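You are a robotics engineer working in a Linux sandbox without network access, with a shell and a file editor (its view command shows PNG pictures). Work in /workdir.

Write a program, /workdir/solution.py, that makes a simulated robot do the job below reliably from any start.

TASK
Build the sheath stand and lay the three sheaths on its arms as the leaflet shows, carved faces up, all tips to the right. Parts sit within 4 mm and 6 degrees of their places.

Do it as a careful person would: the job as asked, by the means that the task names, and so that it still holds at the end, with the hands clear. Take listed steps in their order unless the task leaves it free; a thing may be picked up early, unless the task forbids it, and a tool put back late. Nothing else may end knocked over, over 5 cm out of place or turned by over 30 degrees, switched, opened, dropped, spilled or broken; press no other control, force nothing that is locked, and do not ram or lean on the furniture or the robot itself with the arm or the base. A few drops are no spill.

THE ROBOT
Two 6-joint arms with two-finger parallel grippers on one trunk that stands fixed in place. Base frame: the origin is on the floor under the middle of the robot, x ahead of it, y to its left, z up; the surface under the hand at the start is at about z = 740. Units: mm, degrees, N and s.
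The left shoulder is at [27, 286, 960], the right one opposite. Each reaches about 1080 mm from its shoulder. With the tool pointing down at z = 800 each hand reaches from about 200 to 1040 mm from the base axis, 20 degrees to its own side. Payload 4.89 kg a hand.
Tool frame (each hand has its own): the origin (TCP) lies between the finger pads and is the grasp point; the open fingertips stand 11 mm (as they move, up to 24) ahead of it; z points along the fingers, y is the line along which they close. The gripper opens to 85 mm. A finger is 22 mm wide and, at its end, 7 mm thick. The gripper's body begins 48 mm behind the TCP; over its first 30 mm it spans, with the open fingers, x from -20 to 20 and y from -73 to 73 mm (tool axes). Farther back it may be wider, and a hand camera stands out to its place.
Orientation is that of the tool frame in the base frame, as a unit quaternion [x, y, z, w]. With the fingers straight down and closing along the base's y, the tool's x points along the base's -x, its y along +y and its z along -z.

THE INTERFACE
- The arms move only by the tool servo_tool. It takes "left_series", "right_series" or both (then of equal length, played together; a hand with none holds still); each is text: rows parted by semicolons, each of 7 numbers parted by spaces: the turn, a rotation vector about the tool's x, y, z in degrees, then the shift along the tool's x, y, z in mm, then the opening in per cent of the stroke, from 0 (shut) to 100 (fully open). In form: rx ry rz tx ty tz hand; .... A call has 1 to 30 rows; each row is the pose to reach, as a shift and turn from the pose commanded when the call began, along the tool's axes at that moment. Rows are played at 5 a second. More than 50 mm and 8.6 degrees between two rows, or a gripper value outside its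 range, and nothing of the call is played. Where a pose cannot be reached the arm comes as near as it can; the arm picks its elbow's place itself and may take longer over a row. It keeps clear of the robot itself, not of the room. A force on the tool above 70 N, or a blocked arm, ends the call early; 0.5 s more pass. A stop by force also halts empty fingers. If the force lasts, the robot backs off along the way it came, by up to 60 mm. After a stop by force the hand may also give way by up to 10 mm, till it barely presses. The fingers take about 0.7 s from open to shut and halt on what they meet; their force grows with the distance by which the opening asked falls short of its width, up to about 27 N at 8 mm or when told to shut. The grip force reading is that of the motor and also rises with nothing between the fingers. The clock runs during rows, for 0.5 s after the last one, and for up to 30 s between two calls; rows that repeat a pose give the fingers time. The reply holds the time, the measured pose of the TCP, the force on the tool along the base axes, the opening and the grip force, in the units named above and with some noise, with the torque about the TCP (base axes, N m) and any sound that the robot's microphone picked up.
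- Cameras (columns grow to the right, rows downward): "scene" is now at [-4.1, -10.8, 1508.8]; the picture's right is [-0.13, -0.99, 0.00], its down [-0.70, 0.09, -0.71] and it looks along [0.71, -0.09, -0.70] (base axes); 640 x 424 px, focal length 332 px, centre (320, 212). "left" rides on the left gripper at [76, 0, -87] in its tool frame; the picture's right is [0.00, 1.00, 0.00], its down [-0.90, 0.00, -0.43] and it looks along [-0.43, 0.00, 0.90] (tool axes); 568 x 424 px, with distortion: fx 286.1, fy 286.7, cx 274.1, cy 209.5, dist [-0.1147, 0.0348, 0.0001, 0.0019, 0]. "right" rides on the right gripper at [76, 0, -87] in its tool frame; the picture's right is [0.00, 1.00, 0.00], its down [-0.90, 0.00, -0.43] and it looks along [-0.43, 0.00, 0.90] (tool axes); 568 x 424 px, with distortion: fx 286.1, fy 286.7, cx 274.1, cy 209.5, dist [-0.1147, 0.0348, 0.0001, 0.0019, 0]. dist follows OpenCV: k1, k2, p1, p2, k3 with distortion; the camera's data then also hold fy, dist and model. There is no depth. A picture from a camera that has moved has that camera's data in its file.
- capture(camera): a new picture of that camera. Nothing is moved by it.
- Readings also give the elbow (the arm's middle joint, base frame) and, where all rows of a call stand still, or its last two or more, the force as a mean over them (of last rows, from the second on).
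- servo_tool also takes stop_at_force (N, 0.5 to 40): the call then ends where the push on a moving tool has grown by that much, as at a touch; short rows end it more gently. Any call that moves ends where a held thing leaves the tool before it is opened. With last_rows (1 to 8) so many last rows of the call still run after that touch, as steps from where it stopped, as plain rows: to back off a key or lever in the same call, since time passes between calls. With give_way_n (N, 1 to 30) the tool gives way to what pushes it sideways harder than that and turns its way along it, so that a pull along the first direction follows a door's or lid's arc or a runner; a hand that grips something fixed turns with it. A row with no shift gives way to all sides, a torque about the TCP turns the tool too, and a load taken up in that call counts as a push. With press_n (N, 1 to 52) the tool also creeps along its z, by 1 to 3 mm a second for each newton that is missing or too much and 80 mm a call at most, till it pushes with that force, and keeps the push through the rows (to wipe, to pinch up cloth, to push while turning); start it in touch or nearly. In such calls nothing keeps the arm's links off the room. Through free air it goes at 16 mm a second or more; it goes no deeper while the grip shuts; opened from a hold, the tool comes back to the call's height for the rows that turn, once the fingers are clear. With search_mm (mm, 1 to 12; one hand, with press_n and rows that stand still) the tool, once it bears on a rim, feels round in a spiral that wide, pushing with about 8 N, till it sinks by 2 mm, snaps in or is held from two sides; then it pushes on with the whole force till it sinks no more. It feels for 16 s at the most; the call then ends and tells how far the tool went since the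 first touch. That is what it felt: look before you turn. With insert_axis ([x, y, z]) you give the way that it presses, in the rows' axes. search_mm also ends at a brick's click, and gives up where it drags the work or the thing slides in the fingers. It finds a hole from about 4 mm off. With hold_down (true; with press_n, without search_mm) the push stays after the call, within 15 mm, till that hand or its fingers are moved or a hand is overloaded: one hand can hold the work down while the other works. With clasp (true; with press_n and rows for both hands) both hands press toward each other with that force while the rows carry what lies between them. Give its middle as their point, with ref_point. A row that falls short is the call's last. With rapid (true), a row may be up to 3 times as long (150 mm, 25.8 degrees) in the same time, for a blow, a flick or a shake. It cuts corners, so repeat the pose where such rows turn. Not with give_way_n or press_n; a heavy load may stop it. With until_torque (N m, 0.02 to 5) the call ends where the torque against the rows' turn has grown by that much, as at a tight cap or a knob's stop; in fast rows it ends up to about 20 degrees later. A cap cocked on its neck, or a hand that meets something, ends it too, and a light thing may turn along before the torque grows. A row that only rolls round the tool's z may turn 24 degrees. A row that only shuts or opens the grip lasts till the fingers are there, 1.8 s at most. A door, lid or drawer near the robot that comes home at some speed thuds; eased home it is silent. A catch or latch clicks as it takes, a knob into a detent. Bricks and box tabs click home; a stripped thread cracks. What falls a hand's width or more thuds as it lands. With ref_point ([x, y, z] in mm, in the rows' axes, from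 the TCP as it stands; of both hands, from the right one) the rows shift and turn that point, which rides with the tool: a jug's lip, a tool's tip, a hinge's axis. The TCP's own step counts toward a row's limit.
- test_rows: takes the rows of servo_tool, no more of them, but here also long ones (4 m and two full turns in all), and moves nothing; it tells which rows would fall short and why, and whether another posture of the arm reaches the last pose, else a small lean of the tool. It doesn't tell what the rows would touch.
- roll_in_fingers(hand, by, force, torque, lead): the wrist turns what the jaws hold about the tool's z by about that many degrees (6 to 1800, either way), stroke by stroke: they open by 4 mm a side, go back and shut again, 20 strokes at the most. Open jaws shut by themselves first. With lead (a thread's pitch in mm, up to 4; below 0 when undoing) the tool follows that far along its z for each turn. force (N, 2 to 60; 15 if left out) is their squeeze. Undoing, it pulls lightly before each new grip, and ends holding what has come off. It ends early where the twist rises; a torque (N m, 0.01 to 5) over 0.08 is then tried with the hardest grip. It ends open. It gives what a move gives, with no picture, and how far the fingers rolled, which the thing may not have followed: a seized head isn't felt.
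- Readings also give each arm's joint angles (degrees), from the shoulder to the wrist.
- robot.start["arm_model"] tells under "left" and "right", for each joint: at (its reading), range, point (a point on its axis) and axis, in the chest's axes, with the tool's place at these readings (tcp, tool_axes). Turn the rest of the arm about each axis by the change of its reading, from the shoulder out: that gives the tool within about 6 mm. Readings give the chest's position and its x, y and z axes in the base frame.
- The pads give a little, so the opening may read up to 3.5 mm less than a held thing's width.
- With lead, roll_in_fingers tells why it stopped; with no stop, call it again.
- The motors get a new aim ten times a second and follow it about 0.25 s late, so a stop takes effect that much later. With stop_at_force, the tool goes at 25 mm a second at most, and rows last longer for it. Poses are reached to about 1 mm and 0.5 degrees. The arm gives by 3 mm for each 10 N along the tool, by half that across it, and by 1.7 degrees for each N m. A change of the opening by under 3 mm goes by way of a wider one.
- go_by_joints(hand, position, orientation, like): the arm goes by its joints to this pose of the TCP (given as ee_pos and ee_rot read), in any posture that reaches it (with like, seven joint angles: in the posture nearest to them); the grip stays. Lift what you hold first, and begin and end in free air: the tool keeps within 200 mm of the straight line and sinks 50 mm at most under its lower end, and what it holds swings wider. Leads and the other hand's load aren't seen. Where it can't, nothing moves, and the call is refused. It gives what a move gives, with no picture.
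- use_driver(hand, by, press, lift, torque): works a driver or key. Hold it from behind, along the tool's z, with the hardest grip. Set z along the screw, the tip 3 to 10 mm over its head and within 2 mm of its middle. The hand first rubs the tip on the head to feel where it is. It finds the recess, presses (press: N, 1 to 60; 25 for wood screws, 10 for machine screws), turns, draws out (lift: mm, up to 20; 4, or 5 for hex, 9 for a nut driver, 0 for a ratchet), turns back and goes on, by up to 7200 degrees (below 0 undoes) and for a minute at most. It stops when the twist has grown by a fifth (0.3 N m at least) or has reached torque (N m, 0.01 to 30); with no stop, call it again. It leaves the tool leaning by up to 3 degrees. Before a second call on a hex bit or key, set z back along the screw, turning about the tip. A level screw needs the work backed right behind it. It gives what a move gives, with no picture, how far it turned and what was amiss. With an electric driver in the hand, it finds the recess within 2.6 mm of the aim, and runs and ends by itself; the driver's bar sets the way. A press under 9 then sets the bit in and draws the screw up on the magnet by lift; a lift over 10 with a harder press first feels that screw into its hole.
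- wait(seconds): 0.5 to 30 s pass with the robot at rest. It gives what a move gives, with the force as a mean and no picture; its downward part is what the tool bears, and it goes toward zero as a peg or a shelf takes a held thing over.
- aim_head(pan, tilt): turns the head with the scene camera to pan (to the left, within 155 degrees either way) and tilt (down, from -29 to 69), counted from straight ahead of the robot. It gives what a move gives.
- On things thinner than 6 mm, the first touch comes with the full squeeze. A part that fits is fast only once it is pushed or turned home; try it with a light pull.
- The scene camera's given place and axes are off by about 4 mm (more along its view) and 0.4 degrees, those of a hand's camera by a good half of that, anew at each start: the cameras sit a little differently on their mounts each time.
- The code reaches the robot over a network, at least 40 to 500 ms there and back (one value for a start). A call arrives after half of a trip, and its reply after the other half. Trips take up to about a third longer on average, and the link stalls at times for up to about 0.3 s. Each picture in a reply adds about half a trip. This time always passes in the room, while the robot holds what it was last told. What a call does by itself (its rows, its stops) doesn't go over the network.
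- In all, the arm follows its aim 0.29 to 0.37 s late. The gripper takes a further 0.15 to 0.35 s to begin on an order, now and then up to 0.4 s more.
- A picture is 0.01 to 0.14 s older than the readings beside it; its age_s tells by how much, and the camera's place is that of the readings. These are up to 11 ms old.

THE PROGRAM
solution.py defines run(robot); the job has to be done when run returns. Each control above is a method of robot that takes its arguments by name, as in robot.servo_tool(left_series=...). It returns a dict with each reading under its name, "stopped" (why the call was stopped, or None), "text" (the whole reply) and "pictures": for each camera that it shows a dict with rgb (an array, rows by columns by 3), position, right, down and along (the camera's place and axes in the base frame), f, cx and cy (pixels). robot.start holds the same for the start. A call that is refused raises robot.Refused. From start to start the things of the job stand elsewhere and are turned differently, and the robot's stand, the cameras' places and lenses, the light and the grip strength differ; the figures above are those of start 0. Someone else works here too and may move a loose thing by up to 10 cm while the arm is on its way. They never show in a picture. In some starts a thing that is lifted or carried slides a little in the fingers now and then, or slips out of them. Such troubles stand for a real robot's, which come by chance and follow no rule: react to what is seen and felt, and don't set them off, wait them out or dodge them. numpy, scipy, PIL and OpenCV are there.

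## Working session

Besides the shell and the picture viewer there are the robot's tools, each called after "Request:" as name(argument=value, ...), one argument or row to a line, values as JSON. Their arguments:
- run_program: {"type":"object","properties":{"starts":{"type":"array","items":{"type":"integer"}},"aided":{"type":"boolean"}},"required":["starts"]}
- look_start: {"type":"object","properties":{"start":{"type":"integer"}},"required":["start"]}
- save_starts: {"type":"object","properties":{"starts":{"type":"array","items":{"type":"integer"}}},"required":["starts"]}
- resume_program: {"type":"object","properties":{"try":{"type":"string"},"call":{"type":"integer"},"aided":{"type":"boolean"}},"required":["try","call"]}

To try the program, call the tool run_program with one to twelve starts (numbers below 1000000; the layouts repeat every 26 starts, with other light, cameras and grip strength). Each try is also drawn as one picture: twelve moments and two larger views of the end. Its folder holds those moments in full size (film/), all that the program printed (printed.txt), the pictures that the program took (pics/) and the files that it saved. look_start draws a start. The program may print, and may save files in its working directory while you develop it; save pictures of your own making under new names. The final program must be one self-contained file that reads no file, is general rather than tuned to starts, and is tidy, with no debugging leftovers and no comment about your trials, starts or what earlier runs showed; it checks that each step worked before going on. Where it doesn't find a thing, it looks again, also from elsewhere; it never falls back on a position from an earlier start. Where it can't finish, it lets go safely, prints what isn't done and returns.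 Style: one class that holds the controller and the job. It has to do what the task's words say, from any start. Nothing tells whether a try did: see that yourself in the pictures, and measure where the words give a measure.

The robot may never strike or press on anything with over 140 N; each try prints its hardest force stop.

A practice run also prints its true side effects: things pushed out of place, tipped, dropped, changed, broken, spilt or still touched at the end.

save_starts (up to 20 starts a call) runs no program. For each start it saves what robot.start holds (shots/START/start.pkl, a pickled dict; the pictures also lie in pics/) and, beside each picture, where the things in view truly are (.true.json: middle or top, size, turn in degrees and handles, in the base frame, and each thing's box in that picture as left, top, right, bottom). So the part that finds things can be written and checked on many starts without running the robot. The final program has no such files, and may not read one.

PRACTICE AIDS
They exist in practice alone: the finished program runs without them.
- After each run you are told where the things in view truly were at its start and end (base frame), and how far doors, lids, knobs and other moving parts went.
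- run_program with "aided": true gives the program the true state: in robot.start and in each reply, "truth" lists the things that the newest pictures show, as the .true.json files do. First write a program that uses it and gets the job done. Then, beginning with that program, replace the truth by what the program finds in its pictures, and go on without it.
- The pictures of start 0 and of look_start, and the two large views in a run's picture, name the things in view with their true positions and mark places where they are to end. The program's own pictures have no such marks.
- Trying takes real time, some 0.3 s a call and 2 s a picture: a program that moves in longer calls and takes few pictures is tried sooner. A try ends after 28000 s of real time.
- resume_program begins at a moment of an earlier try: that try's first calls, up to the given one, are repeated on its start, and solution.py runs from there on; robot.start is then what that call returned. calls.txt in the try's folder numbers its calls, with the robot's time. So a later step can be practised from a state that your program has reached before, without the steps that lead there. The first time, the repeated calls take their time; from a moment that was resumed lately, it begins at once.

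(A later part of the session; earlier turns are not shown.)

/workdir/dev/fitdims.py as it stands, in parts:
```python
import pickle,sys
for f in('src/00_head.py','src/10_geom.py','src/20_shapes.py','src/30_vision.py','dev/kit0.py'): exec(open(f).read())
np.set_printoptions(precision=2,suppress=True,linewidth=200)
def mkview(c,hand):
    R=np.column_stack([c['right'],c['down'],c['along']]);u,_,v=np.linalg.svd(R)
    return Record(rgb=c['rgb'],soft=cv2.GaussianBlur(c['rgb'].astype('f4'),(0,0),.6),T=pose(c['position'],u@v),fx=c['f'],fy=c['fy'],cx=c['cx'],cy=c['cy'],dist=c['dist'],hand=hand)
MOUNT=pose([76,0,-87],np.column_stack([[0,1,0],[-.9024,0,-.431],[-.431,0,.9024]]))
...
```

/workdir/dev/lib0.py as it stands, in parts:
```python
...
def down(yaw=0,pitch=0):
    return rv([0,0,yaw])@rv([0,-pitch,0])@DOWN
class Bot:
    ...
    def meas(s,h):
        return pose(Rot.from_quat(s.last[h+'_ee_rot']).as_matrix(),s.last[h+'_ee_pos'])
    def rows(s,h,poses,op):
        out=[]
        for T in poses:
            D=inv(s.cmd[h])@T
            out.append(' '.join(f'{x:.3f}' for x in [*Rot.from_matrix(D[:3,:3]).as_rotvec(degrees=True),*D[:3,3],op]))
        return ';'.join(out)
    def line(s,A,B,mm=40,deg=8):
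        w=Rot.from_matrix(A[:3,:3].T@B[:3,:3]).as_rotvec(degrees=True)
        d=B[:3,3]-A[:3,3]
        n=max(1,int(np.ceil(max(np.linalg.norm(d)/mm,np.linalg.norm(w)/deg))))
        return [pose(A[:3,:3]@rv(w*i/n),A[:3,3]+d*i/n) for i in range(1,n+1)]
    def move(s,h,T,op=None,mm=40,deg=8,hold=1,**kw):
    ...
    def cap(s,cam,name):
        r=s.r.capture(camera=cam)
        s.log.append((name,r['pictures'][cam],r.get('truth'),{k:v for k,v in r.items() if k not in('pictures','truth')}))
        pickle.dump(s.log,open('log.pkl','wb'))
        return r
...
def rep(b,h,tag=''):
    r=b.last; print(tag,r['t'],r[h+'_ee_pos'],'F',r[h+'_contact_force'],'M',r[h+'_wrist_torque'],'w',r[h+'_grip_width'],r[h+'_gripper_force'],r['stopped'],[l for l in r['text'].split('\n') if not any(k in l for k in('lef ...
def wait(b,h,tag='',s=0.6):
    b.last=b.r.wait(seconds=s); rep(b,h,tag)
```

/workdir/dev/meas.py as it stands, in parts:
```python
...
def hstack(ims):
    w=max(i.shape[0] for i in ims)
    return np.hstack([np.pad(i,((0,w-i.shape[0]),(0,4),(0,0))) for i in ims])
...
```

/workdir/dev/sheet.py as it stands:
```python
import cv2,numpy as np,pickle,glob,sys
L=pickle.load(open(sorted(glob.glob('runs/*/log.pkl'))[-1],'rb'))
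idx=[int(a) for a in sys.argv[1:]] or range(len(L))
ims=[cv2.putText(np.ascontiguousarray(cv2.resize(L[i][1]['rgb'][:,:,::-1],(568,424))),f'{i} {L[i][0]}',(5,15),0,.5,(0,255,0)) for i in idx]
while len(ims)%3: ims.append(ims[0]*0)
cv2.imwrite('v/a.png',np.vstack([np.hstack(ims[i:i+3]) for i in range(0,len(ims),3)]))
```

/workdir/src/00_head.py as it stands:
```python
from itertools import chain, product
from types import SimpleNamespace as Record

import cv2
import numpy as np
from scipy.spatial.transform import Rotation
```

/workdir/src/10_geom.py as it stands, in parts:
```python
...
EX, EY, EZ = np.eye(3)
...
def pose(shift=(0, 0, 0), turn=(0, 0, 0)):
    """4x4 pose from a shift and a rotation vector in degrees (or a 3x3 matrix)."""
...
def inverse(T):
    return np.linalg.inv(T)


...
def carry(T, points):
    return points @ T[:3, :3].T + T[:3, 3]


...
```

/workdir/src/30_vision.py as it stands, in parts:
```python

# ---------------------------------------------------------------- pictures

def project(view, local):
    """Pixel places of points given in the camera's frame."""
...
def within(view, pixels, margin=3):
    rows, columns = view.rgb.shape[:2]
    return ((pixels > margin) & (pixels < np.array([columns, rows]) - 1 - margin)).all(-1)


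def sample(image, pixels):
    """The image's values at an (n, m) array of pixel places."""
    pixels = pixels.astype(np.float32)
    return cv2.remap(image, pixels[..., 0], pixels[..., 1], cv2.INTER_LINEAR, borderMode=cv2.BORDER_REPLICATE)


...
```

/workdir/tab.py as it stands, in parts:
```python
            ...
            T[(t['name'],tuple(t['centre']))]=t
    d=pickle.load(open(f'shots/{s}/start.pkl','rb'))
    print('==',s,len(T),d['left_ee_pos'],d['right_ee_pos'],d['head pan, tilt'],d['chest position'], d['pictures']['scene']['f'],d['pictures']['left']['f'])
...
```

View /workdir/v/a.png

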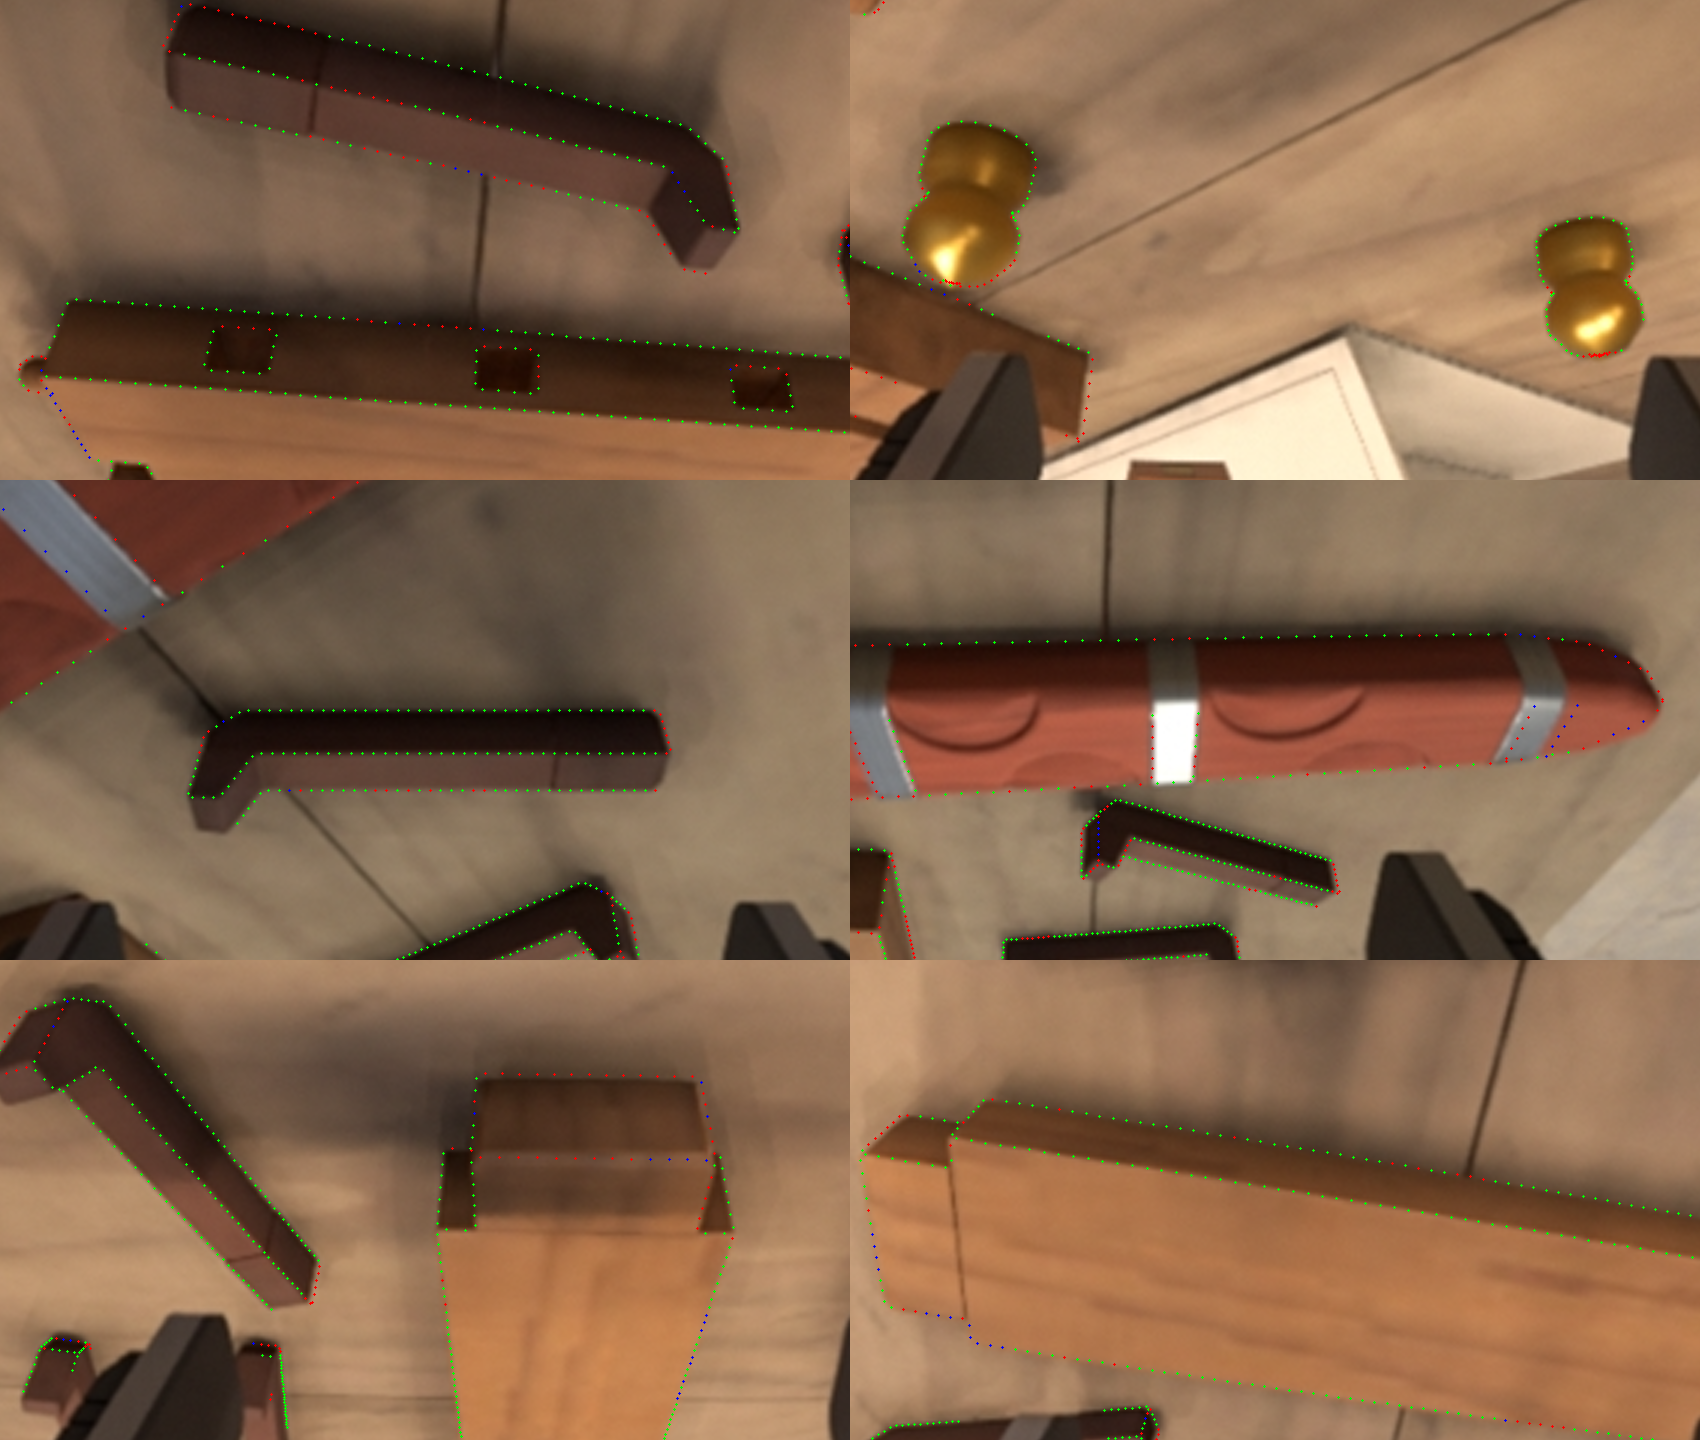

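```bash
cd /workdir
cat > dev/col.py <<'E'
import pickle,json,glob,sys
for f in('src/00_head.py','src/10_geom.py','src/20_shapes.py','src/30_vision.py'): exec(open(f).read())
np.set_printoptions(precision=2,suppress=True,linewidth=200)
def mkview(c):
    return Record(rgb=c['rgb'],T=pose(c['position'],np.column_stack([c['right'],c['down'],c['along']])),fx=c['f'],fy=c.get('fy',c['f']),cx=c['cx'],cy=c['cy'],dist=c.get('dist',[0]*5))
plot=np.full((900,1500,3),255,'u1')
COL={'table':(128,128,128),'base':(0,128,255),'upright':(0,128,255),'rail':(0,200,255),'arm':(128,0,128),'finial':(0,200,0),'dark':(0,0,0),'red':(0,0,255),'pale':(255,128,0)}
for s in range(26):
    d=pickle.load(open(f'shots/{s}/start.pkl','rb'))
    for cam in('left','right'):
        v=mkview(d['pictures'][cam]);L=np.log(cv2.GaussianBlur(v.rgb.astype('f4'),(0,0),.8)+4)
        F=np.dstack([L[...,0]-L[...,1],L[...,1]-L[...,2],L[...,1]])
        def get(P):
            q=project(v,carry(inverse(v.T),P));q=q[within(v,q)&(q[:,1]<235)]
            return sample(F,q[None])[0] if len(q) else np.zeros((0,3))
        g=np.array([[x,y,740] for x in np.arange(680,1000,7.) for y in np.arange(-450,500,7.)])
        t=get(g);m=np.median(t,0)
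        if s%5==0: print(s,cam,m)
        S={'table':t[::8]}
        for th in json.load(open(f'shots/{s}/pics/000_{cam}.true.json'))['things']:
            k=[k for k in COL if k in th['name']]
            if not k: continue
            k=k[0];h=np.array(th['size'])/2;rg=np.random.default_rng(0).uniform(-1,1,(25,3))
            if k=='upright': P=rg*[30,10,0]+[0,0,10]
            elif k=='arm': P=rg*[0,25,0]
            elif k=='finial': P=rg*3
            elif k=='rail': P=rg*[80,0,0]+[0,0,10]
            else: P=rg*h*[.7,.4,0]+[0,0,h[2]]
            S[k]=np.vstack([S.get(k,np.zeros((0,3))),get(carry(pose(th['centre'],EZ*(th['yaw'] if k!='upright' else 0)),P))])
        for k,a in S.items():
            for f in (a-m)[::2]:
                cv2.circle(plot,(int(150+f[0]*600),int(600-f[1]*400)),1,COL[k],-1)
                cv2.circle(plot,(int(900+f[0]*600),int(300-f[2]*300)),1,COL[k],-1)
for x in np.arange(-.2,1,.2):
    for o in(150,900): cv2.putText(plot,f'{x:.1f}',(int(o+x*600)-10,890),0,.4,(0,0,0))
for y in np.arange(-2,1.6,.2):
    cv2.putText(plot,f'{y:.1f}',(0,int(600-y*400)),0,.4,(0,0,0));cv2.putText(plot,f'{y:.1f}',(760,int(300-y*300)),0,.4,(0,0,0))
cv2.imwrite('v/a.png',plot)
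E
python3 dev/col.py
```

```text
0 left [0.18 0.24 5.04]
0 right [0.23 0.25 5.01]
5 left [0.18 0.19 5.18]
5 right [0.17 0.19 5.07]
numpy/_core/fromnumeric.py:3860: RuntimeWarning: Mean of empty slice.
  return _methods._mean(a, axis=axis, dtype=dtype,
numpy/_core/_methods.py:136: RuntimeWarning: invalid value encountered in divide
  ret = um.true_divide(
Traceback (most recent call last):
  File "/workdir/dev/col.py", line 32, in <module>
    cv2.circle(plot,(int(150+f[0]*600),int(600-f[1]*400)),1,COL[k],-1)
                     ~~~^^^^^^^^^^^^^^
ValueError: cannot convert float NaN to integer
```

View /workdir/v/a.png

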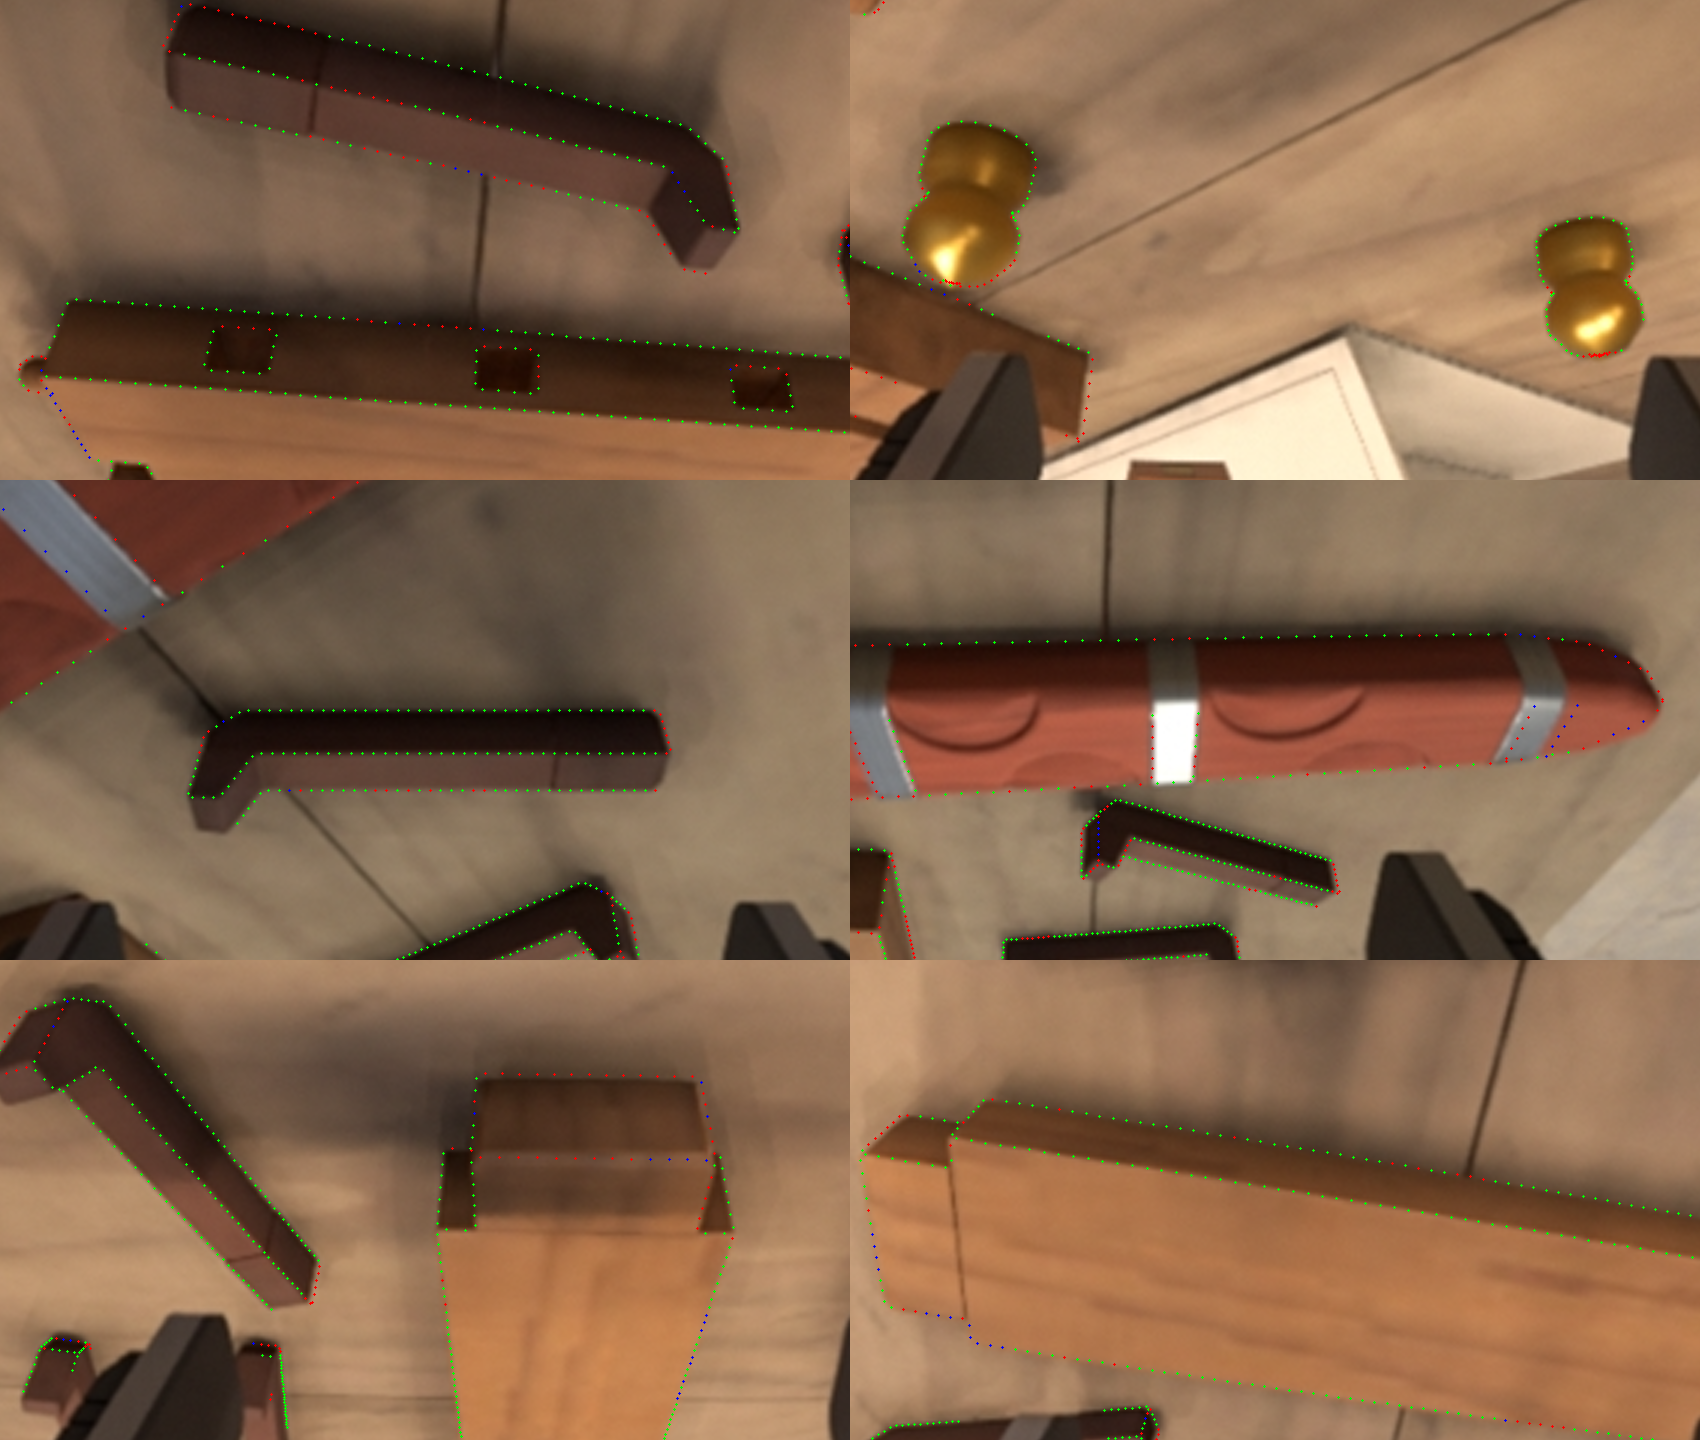

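```bash
cd /workdir; rm v/a.png; sed -i 's/t=get(g);m=np.median(t,0)/t=get(g)\n        if len(t)<800: continue\n        m=np.median(t,0)/' dev/col.py; python3 dev/col.py
```

```text
0 right [0.23 0.25 5.01]
5 right [0.17 0.19 5.07]
25 right [0.17 0.23 4.82]
```

View /workdir/v/a.png

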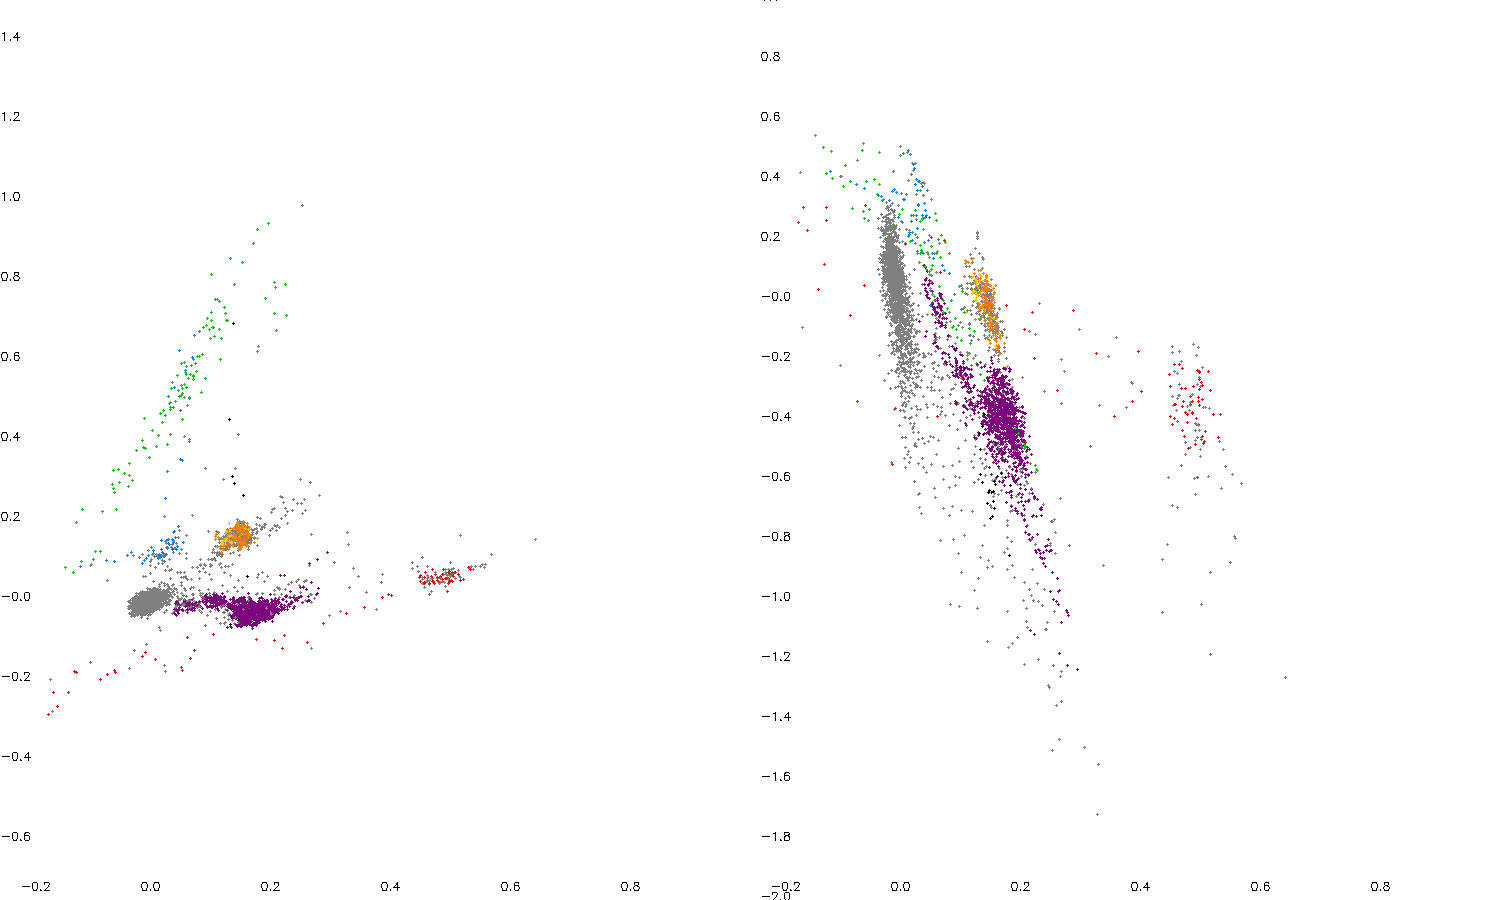

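```bash
cd /workdir
cat > dev/e1.py <<'E'
def run(robot):
    b=Bot(robot)
    def both(L,R):
        P={h:b.line(b.cmd[h],T,45,8.3) for h,T in(('left',L),('right',R))}
        n=max(map(len,P.values()))+1
        P={h:p+[p[-1]]*(n-len(p)) for h,p in P.items()}
        for i in range(0,n,30):
            b.last=robot.servo_tool(**{h+'_series':b.rows(h,P[h][i:i+30],100) for h in P})
            for h in P: b.cmd[h]=P[h][i:i+30][-1]
        if b.last['stopped'] or 'short' in b.last['text']: print(b.last['text'])
        for h in P: b.cmd[h]=b.meas(h)
    def view(cam,yaw,pitch):
        R=down(yaw,pitch);return pose(R,np.array(cam)-R@[76,0,-87])
    def sym(cam,yaw,pitch):
        both(view(cam,yaw,pitch),view(np.array(cam)*[1,-1,1],-yaw,pitch)); b.cap('left','s');b.cap('right','s')
    sym([640,330,1200],0,-2)
    sym([720,260,1150],0,14)
    sym([800,450,1080],-75,12)
    both(view([760,120,1050],60,-5),view([600,-450,1200],0,0));b.cap('left','s')
    both(view([600,450,1200],0,0),view([760,-120,1050],-60,-5));b.cap('right','s')
    b.cap('scene','s')
    if robot.start['truth'][0]['centre'][0]==908:
        T=pose(down(0,20),[800,-100,900])
        for k in range(5):
            b.cmd['right']=b.meas('right'); b.move('right',T); rep(b,'right','corr');print(b.last['right_ee_rot'])
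            wait(b,'right','w');print(b.last['right_ee_rot'])
        for k in range(4):
            b.last=robot.servo_tool(right_series='0 0 0 0 0.3 0 100');rep(b,'right','step')
        for k in range(4):
            b.last=robot.servo_tool(right_series='0 0 0 0 -0.3 0 100');rep(b,'right','step')
E
cat dev/lib0.py dev/e1.py > solution.py
```

```text
(no output)
```

Request:
run_program(
  starts=[0,1,6,10,12,25],
  aided=true,
)

```text
start 0: the program ran to its end; ended at 38 s after 32 calls; force stops 0; side effects: none; picture: runs/007_start0/film.png
truly, at the start (base frame, mm): stand base middle [908.0, -77.0, 754.0], turned -174.0 degrees; stand upright middle [742.0, 125.0, 750.0], turned 98.0 degrees; brass finial middle [935.0, 63.0, 755.0], turned -99.0 degrees; stand arm middle [641.0, 38.0, 751.0], turned 104.0 degrees; stand arm middle [669.0, -41.0, 751.0], turned -102.0 degrees; stand arm middle [697.0, -104.0, 751.0], turned -92.0 degrees; stand upright middle [759.0, 205.0, 750.0], turned 79.0 degrees; brass finial middle [809.0, 48.0, 755.0], turned -145.0 degrees; stand arm middle [608.0, -156.0, 751.0], turned -1.0 degrees; stand arm middle [701.0, -175.0, 751.0], turned -115.0 degrees; stand arm middle [825.0, -208.0, 751.0], turned 94.0 degrees; stand rail middle [878.0, 278.0, 753.0], turned -179.0 degrees; dark finished sheath middle [869.0, -586.0, 750.0], turned -124.0 degrees; red finished sheath middle [791.0, -324.0, 750.0], turned 173.0 degrees; pale finished sheath middle [780.0, -400.0, 750.0], turned -180.0 degrees
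truly, at the end (base frame, mm): stand base middle [908.0, -77.0, 754.0], turned -174.0 degrees; stand upright middle [742.0, 125.0, 750.0], turned 98.0 degrees; brass finial middle [935.0, 63.0, 755.0], turned -99.0 degrees; stand arm middle [641.0, 38.0, 751.0], turned 104.0 degrees; stand arm middle [669.0, -41.0, 751.0], turned -102.0 degrees; stand arm middle [697.0, -104.0, 751.0], turned -92.0 degrees; stand upright middle [759.0, 205.0, 750.0], turned 79.0 degrees; brass finial middle [809.0, 48.0, 755.0], turned -145.0 degrees; stand arm middle [608.0, -156.0, 751.0], turned -1.0 degrees; stand arm middle [701.0, -175.0, 751.0], turned -115.0 degrees; stand arm middle [825.0, -208.0, 751.0], turned 94.0 degrees; stand rail middle [878.0, 278.0, 753.0], turned -179.0 degrees; dark finished sheath middle [869.0, -586.0, 750.0], turned -124.0 degrees; red finished sheath middle [791.0, -324.0, 750.0], turned 173.0 degrees; pale finished sheath middle [780.0, -400.0, 750.0], turned -180.0 degrees; stand leaflet middle [1167.0, -77.0, 873.0], turned -90.0 degrees
corr 18.7 [800.5, -97.8, 900.9] F [0.5, -0.4, -0.4] M [-0.02, 0.01, -0.02] w 85.2 0.0 None []
[0.001, 0.984, 0.002, 0.175]
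w 19.9 [800.5, -97.9, 901.0] F [0.2, -1.4, 0.7] M [0.0, 0.0, -0.03] w 85.2 0.1 None []
[0.002, 0.984, 0.002, 0.175]
corr 21.1 [800.3, -99.9, 900.0] F [-0.4, -0.2, -0.3] M [0.0, 0.03, 0.04] w 85.2 0.0 None []
[-0.003, 0.985, -0.002, 0.175]
w 22.3 [800.3, -99.8, 900.0] F [0.2, 0.3, 0.2] M [-0.02, -0.01, -0.02] w 85.2 0.1 None []
[-0.003, 0.985, -0.001, 0.175]
corr 23.6 [800.3, -99.8, 900.0] F [0.9, 0.2, -0.2] M [0.03, -0.03, 0.02] w 85.2 0.0 None []
[0.001, 0.985, -0.003, 0.175]
w 24.8 [800.3, -99.8, 900.1] F [-1.0, 0.0, 0.0] M [0.02, 0.04, 0.03] w 85.2 0.1 None []
[0.001, 0.985, -0.002, 0.175]
corr 26.0 [799.2, -100.4, 899.4] F [-0.5, -0.3, 0.1] M [0.03, 0.04, 0.01] w 85.2 0.1 None []
[0.002, 0.985, 0.003, 0.171]
w 27.3 [799.2, -100.3, 899.4] F [0.1, 0.1, 0.0] M [0.01, 0.0, -0.01] w 85.2 0.1 None []
[0.002, 0.985, 0.003, 0.171]
corr 28.5 [800.0, -99.4, 900.1] F [-0.1, 0.2, 0.5] M [0.03, -0.01, -0.01] w 85.2 0.1 None []
[-0.003, 0.985, -0.002, 0.174]
w 29.7 [800.0, -99.6, 900.2] F [-0.5, 0.1, 0.8] M [-0.03, 0.01, -0.01] w 85.2 0.1 None []
[-0.003, 0.985, -0.001, 0.174]
step 30.7 [800.0, -99.6, 900.2] F [0.0, 0.6, 0.7] M [-0.01, 0.01, 0.01] w 85.2 0.1 None []
step 31.7 [799.3, -99.5, 900.0] F [-0.7, -0.6, 0.2] M [0.01, -0.01, -0.03] w 85.2 0.1 None []
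step 32.8 [799.3, -98.4, 900.1] F [0.3, -0.1, 0.1] M [0.03, 0.01, 0.02] w 85.2 0.1 None []
step 33.8 [799.3, -98.5, 900.1] F [0.3, 0.1, 0.0] M [0.0, 0.03, 0.01] w 85.2 0.0 None []
step 34.8 [799.1, -98.6, 899.3] F [-0.2, 0.1, -0.2] M [0.03, -0.02, 0.03] w 85.2 0.1 None []
step 35.8 [800.3, -99.7, 900.4] F [-0.5, -0.1, -0.2] M [-0.03, 0.0, -0.01] w 85.2 0.0 None []
step 36.8 [800.3, -99.5, 900.2] F [0.1, 0.3, -0.2] M [0.02, 0.02, 0.04] w 85.2 0.0 None []
step 37.8 [799.7, -100.3, 900.0] F [-0.3, 0.5, -0.3] M [-0.02, 0.0, 0.02] w 85.2 0.1 None []

start 1: the program ran to its end; ended at 14 s after 14 calls; force stops 0; side effects: none; picture: runs/007_start1/film.png
truly, at the start (base frame, mm): stand base middle [988.0, -81.0, 754.0], turned -71.0 degrees; stand upright middle [824.0, 121.0, 750.0], turned 103.0 degrees; brass finial middle [961.0, 274.0, 755.0], turned 60.0 degrees; stand arm middle [789.0, 17.0, 751.0], turned 145.0 degrees; stand arm middle [795.0, -56.0, 751.0], turned -96.0 degrees; stand arm middle [707.0, -64.0, 751.0], turned 6.0 degrees; stand upright middle [845.0, 205.0, 750.0], turned 82.0 degrees; brass finial middle [1093.0, 303.0, 755.0], turned -48.0 degrees; stand arm middle [794.0, -205.0, 751.0], turned -77.0 degrees; stand arm middle [789.0, -130.0, 751.0], turned -151.0 degrees; stand arm middle [749.0, -257.0, 751.0], turned -99.0 degrees; stand rail middle [859.0, 356.0, 753.0], turned -59.0 degrees; dark finished sheath middle [949.0, -505.0, 750.0], turned -170.0 degrees; red finished sheath middle [845.0, -325.0, 750.0], turned -174.0 degrees; pale finished sheath middle [861.0, -406.0, 750.0], turned 176.0 degrees
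truly, at the end (base frame, mm): stand base middle [988.0, -81.0, 754.0], turned -71.0 degrees; stand upright middle [824.0, 121.0, 750.0], turned 103.0 degrees; brass finial middle [961.0, 274.0, 755.0], turned 60.0 degrees; stand arm middle [789.0, 17.0, 751.0], turned 145.0 degrees; stand arm middle [795.0, -56.0, 751.0], turned -96.0 degrees; stand arm middle [707.0, -64.0, 751.0], turned 6.0 degrees; stand upright middle [845.0, 205.0, 750.0], turned 82.0 degrees; brass finial middle [1093.0, 303.0, 755.0], turned -48.0 degrees; stand arm middle [794.0, -205.0, 751.0], turned -77.0 degrees; stand arm middle [789.0, -130.0, 751.0], turned -151.0 degrees; stand arm middle [749.0, -257.0, 751.0], turned -99.0 degrees; stand rail middle [859.0, 356.0, 753.0], turned -59.0 degrees; dark finished sheath middle [949.0, -505.0, 750.0], turned -170.0 degrees; red finished sheath middle [845.0, -325.0, 750.0], turned -174.0 degrees; pale finished sheath middle [861.0, -406.0, 750.0], turned 176.0 degrees

start 6: the program ran to its end; ended at 18 s after 14 calls; force stops 0; side effects: none; picture: runs/007_start6/film.png
truly, at the start (base frame, mm): stand base middle [1006.0, 106.0, 754.0], turned 84.0 degrees; stand upright middle [829.0, 301.0, 750.0], turned 95.0 degrees; brass finial middle [652.0, 256.0, 755.0], turned 63.0 degrees; stand arm middle [830.0, 121.0, 751.0], turned -123.0 degrees; stand arm middle [714.0, 159.0, 751.0], turned -90.0 degrees; stand arm middle [843.0, 226.0, 751.0], turned -80.0 degrees; stand upright middle [871.0, 427.0, 750.0], turned 81.0 degrees; brass finial middle [1107.0, 405.0, 755.0], turned -154.0 degrees; stand arm middle [709.0, 92.0, 751.0], turned -88.0 degrees; stand arm middle [693.0, 59.0, 751.0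], turned -83.0 degrees; stand arm middle [802.0, 18.0, 751.0], turned -114.0 degrees; stand rail middle [833.0, 576.0, 753.0], turned -14.0 degrees; dark finished sheath middle [863.0, -357.0, 750.0], turned -174.0 degrees; red finished sheath middle [861.0, -97.0, 750.0], turned 9.0 degrees; pale finished sheath middle [831.0, -237.0, 750.0], turned -161.0 degrees
truly, at the end (base frame, mm): stand base middle [1006.0, 106.0, 754.0], turned 84.0 degrees; stand upright middle [829.0, 301.0, 750.0], turned 95.0 degrees; brass finial middle [652.0, 256.0, 755.0], turned 63.0 degrees; stand arm middle [830.0, 121.0, 751.0], turned -123.0 degrees; stand arm middle [714.0, 159.0, 751.0], turned -90.0 degrees; stand arm middle [843.0, 226.0, 751.0], turned -80.0 degrees; stand upright middle [871.0, 427.0, 750.0], turned 81.0 degrees; brass finial middle [1107.0, 405.0, 755.0], turned -154.0 degrees; stand arm middle [709.0, 92.0, 751.0], turned -88.0 degrees; stand arm middle [693.0, 59.0, 751.0], turned -83.0 degrees; stand arm middle [802.0, 18.0, 751.0], turned -114.0 degrees; stand rail middle [833.0, 576.0, 753.0], turned -14.0 degrees; dark finished sheath middle [863.0, -357.0, 750.0], turned -174.0 degrees; red finished sheath middle [861.0, -97.0, 750.0], turned 9.0 degrees; pale finished sheath middle [831.0, -237.0, 750.0], turned -161.0 degrees

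start 10: the program ran to its end; ended at 15 s after 14 calls; force stops 0; side effects: none; picture: runs/007_start10/film.png
truly, at the start (base frame, mm): stand base middle [911.0, 94.0, 754.0], turned 55.0 degrees; stand upright middle [762.0, 328.0, 750.0], turned 99.0 degrees; brass finial middle [630.0, 537.0, 755.0], turned -168.0 degrees; stand arm middle [708.0, 225.0, 751.0], turned -108.0 degrees; stand arm middle [648.0, 171.0, 751.0], turned -77.0 degrees; stand arm middle [670.0, 121.0, 751.0], turned -94.0 degrees; stand upright middle [743.0, 415.0, 750.0], turned 85.0 degrees; brass finial middle [842.0, 536.0, 755.0], turned 120.0 degrees; stand arm middle [665.0, 75.0, 751.0], turned 80.0 degrees; stand arm middle [695.0, 33.0, 751.0], turned -85.0 degrees; stand arm middle [692.0, -27.0, 751.0], turned -108.0 degrees; stand rail middle [845.0, 271.0, 753.0], turned 179.0 degrees; dark finished sheath middle [812.0, -390.0, 750.0], turned -152.0 degrees; red finished sheath middle [754.0, -124.0, 750.0], turned -170.0 degrees; pale finished sheath middle [745.0, -237.0, 750.0], turned -5.0 degrees
truly, at the end (base frame, mm): stand base middle [911.0, 94.0, 754.0], turned 55.0 degrees; stand upright middle [762.0, 328.0, 750.0], turned 99.0 degrees; brass finial middle [630.0, 537.0, 755.0], turned -168.0 degrees; stand arm middle [708.0, 225.0, 751.0], turned -108.0 degrees; stand arm middle [648.0, 171.0, 751.0], turned -77.0 degrees; stand arm middle [670.0, 121.0, 751.0], turned -94.0 degrees; stand upright middle [743.0, 415.0, 750.0], turned 85.0 degrees; brass finial middle [842.0, 536.0, 755.0], turned 120.0 degrees; stand arm middle [665.0, 75.0, 751.0], turned 80.0 degrees; stand arm middle [695.0, 33.0, 751.0], turned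 -85.0 degrees; stand arm middle [692.0, -27.0, 751.0], turned -108.0 degrees; stand rail middle [845.0, 271.0, 753.0], turned 179.0 degrees; dark finished sheath middle [812.0, -390.0, 750.0], turned -152.0 degrees; red finished sheath middle [754.0, -124.0, 750.0], turned -170.0 degrees; pale finished sheath middle [745.0, -237.0, 750.0], turned -5.0 degrees

start 12: the program ran to its end; ended at 15 s after 14 calls; force stops 0; side effects: none; picture: runs/007_start12/film.png
truly, at the start (base frame, mm): stand base middle [930.0, 26.0, 754.0], turned 104.0 degrees; stand upright middle [721.0, 219.0, 750.0], turned 93.0 degrees; brass finial middle [742.0, 482.0, 755.0], turned -113.0 degrees; stand arm middle [624.0, 128.0, 751.0], turned -80.0 degrees; stand arm middle [752.0, 136.0, 751.0], turned -85.0 degrees; stand arm middle [769.0, 8.0, 751.0], turned -121.0 degrees; stand upright middle [745.0, 322.0, 750.0], turned 92.0 degrees; brass finial middle [960.0, 367.0, 755.0], turned 27.0 degrees; stand arm middle [631.0, 7.0, 751.0], turned 164.0 degrees; stand arm middle [727.0, -52.0, 751.0], turned -107.0 degrees; stand arm middle [735.0, -169.0, 751.0], turned 174.0 degrees; stand rail middle [745.0, 402.0, 753.0], turned 5.0 degrees; dark finished sheath middle [884.0, -458.0, 750.0], turned -35.0 degrees; red finished sheath middle [895.0, -201.0, 750.0], turned 179.0 degrees; pale finished sheath middle [763.0, -273.0, 750.0], turned -180.0 degrees
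truly, at the end (base frame, mm): stand base middle [930.0, 26.0, 754.0], turned 104.0 degrees; stand upright middle [721.0, 219.0, 750.0], turned 93.0 degrees; brass finial middle [742.0, 482.0, 755.0], turned -113.0 degrees; stand arm middle [624.0, 128.0, 751.0], turned -80.0 degrees; stand arm middle [752.0, 136.0, 751.0], turned -85.0 degrees; stand arm middle [769.0, 8.0, 751.0], turned -121.0 degrees; stand upright middle [745.0, 322.0, 750.0], turned 92.0 degrees; brass finial middle [960.0, 367.0, 755.0], turned 27.0 degrees; stand arm middle [631.0, 7.0, 751.0], turned 164.0 degrees; stand arm middle [727.0, -52.0, 751.0], turned -107.0 degrees; stand arm middle [735.0, -169.0, 751.0], turned 174.0 degrees; stand rail middle [745.0, 402.0, 753.0], turned 5.0 degrees; dark finished sheath middle [884.0, -458.0, 750.0], turned -35.0 degrees; red finished sheath middle [895.0, -201.0, 750.0], turned 179.0 degrees; pale finished sheath middle [763.0, -273.0, 750.0], turned -180.0 degrees; stand leaflet middle [1156.0, 9.0, 873.0], turned -90.0 degrees

start 25: the program ran to its end; ended at 17 s after 14 calls; force stops 0; side effects: none; picture: runs/007_start25/film.png
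truly, at the start (base frame, mm): stand base middle [891.0, 63.0, 754.0], turned -90.0 degrees; stand upright middle [837.0, 253.0, 750.0], turned 95.0 degrees; brass finial middle [1009.0, 50.0, 755.0], turned 105.0 degrees; stand arm middle [713.0, 172.0, 751.0], turned 110.0 degrees; stand arm middle [704.0, 121.0, 751.0], turned -94.0 degrees; stand arm middle [697.0, 68.0, 751.0], turned -93.0 degrees; stand upright middle [816.0, 358.0, 750.0], turned 85.0 degrees; brass finial middle [1001.0, 182.0, 755.0], turned 54.0 degrees; stand arm middle [741.0, 21.0, 751.0], turned -110.0 degrees; stand arm middle [701.0, -40.0, 751.0], turned -102.0 degrees; stand arm middle [690.0, -82.0, 751.0], turned 88.0 degrees; stand rail middle [1056.0, 412.0, 753.0], turned -20.0 degrees; dark finished sheath middle [871.0, -435.0, 750.0], turned -77.0 degrees; red finished sheath middle [883.0, -108.0, 750.0], turned -177.0 degrees; pale finished sheath middle [797.0, -212.0, 750.0], turned 174.0 degrees
truly, at the end (base frame, mm): stand base middle [891.0, 63.0, 754.0], turned -90.0 degrees; stand upright middle [837.0, 253.0, 750.0], turned 95.0 degrees; brass finial middle [1009.0, 50.0, 755.0], turned 105.0 degrees; stand arm middle [713.0, 172.0, 751.0], turned 110.0 degrees; stand arm middle [704.0, 121.0, 751.0], turned -94.0 degrees; stand arm middle [697.0, 68.0, 751.0], turned -93.0 degrees; stand upright middle [816.0, 358.0, 750.0], turned 85.0 degrees; brass finial middle [1001.0, 182.0, 755.0], turned 54.0 degrees; stand arm middle [741.0, 21.0, 751.0], turned -110.0 degrees; stand arm middle [701.0, -40.0, 751.0], turned -102.0 degrees; stand arm middle [690.0, -82.0, 751.0], turned 88.0 degrees; stand rail middle [1056.0, 412.0, 753.0], turned -20.0 degrees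; dark finished sheath middle [871.0, -435.0, 750.0], turned -77.0 degrees; red finished sheath middle [883.0, -108.0, 750.0], turned -177.0 degrees; pale finished sheath middle [797.0, -212.0, 750.0], turned 174.0 degrees
```

```bash
cd /workdir; ls runs; python3 dev/sheet.py
```

```text
003_start1
004_start2
005_start2
006_start23
007_start0
007_start1
007_start10
007_start12
007_start25
007_start6
```

```bash
cd /workdir
ls -l --time-style=full-iso runs/007*/pics/000_left.png runs/007*/film.png | awk '{print $7,$9}'; python3 - <<'E'
import cv2,numpy as np,pickle
L=pickle.load(open('runs/007_start0/log.pkl','rb'))
ims=[cv2.resize(l[1]['rgb'][:,:,::-1],(454,339)) for l in L]
cv2.imwrite('v/a.png',np.vstack([np.hstack(ims[i:i+3]) for i in range(0,9,3)]))
E
```

```text
00:00:00.000000000 runs/007_start0/film.png
00:00:00.000000000 runs/007_start0/pics/000_left.png
00:00:00.000000000 runs/007_start1/film.png
00:00:00.000000000 runs/007_start1/pics/000_left.png
00:00:00.000000000 runs/007_start10/film.png
00:00:00.000000000 runs/007_start10/pics/000_left.png
00:00:00.000000000 runs/007_start12/film.png
00:00:00.000000000 runs/007_start12/pics/000_left.png
00:00:00.000000000 runs/007_start25/film.png
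00:00:00.000000000 runs/007_start25/pics/000_left.png
00:00:00.000000000 runs/007_start6/film.png
00:00:00.000000000 runs/007_start6/pics/000_left.png
```

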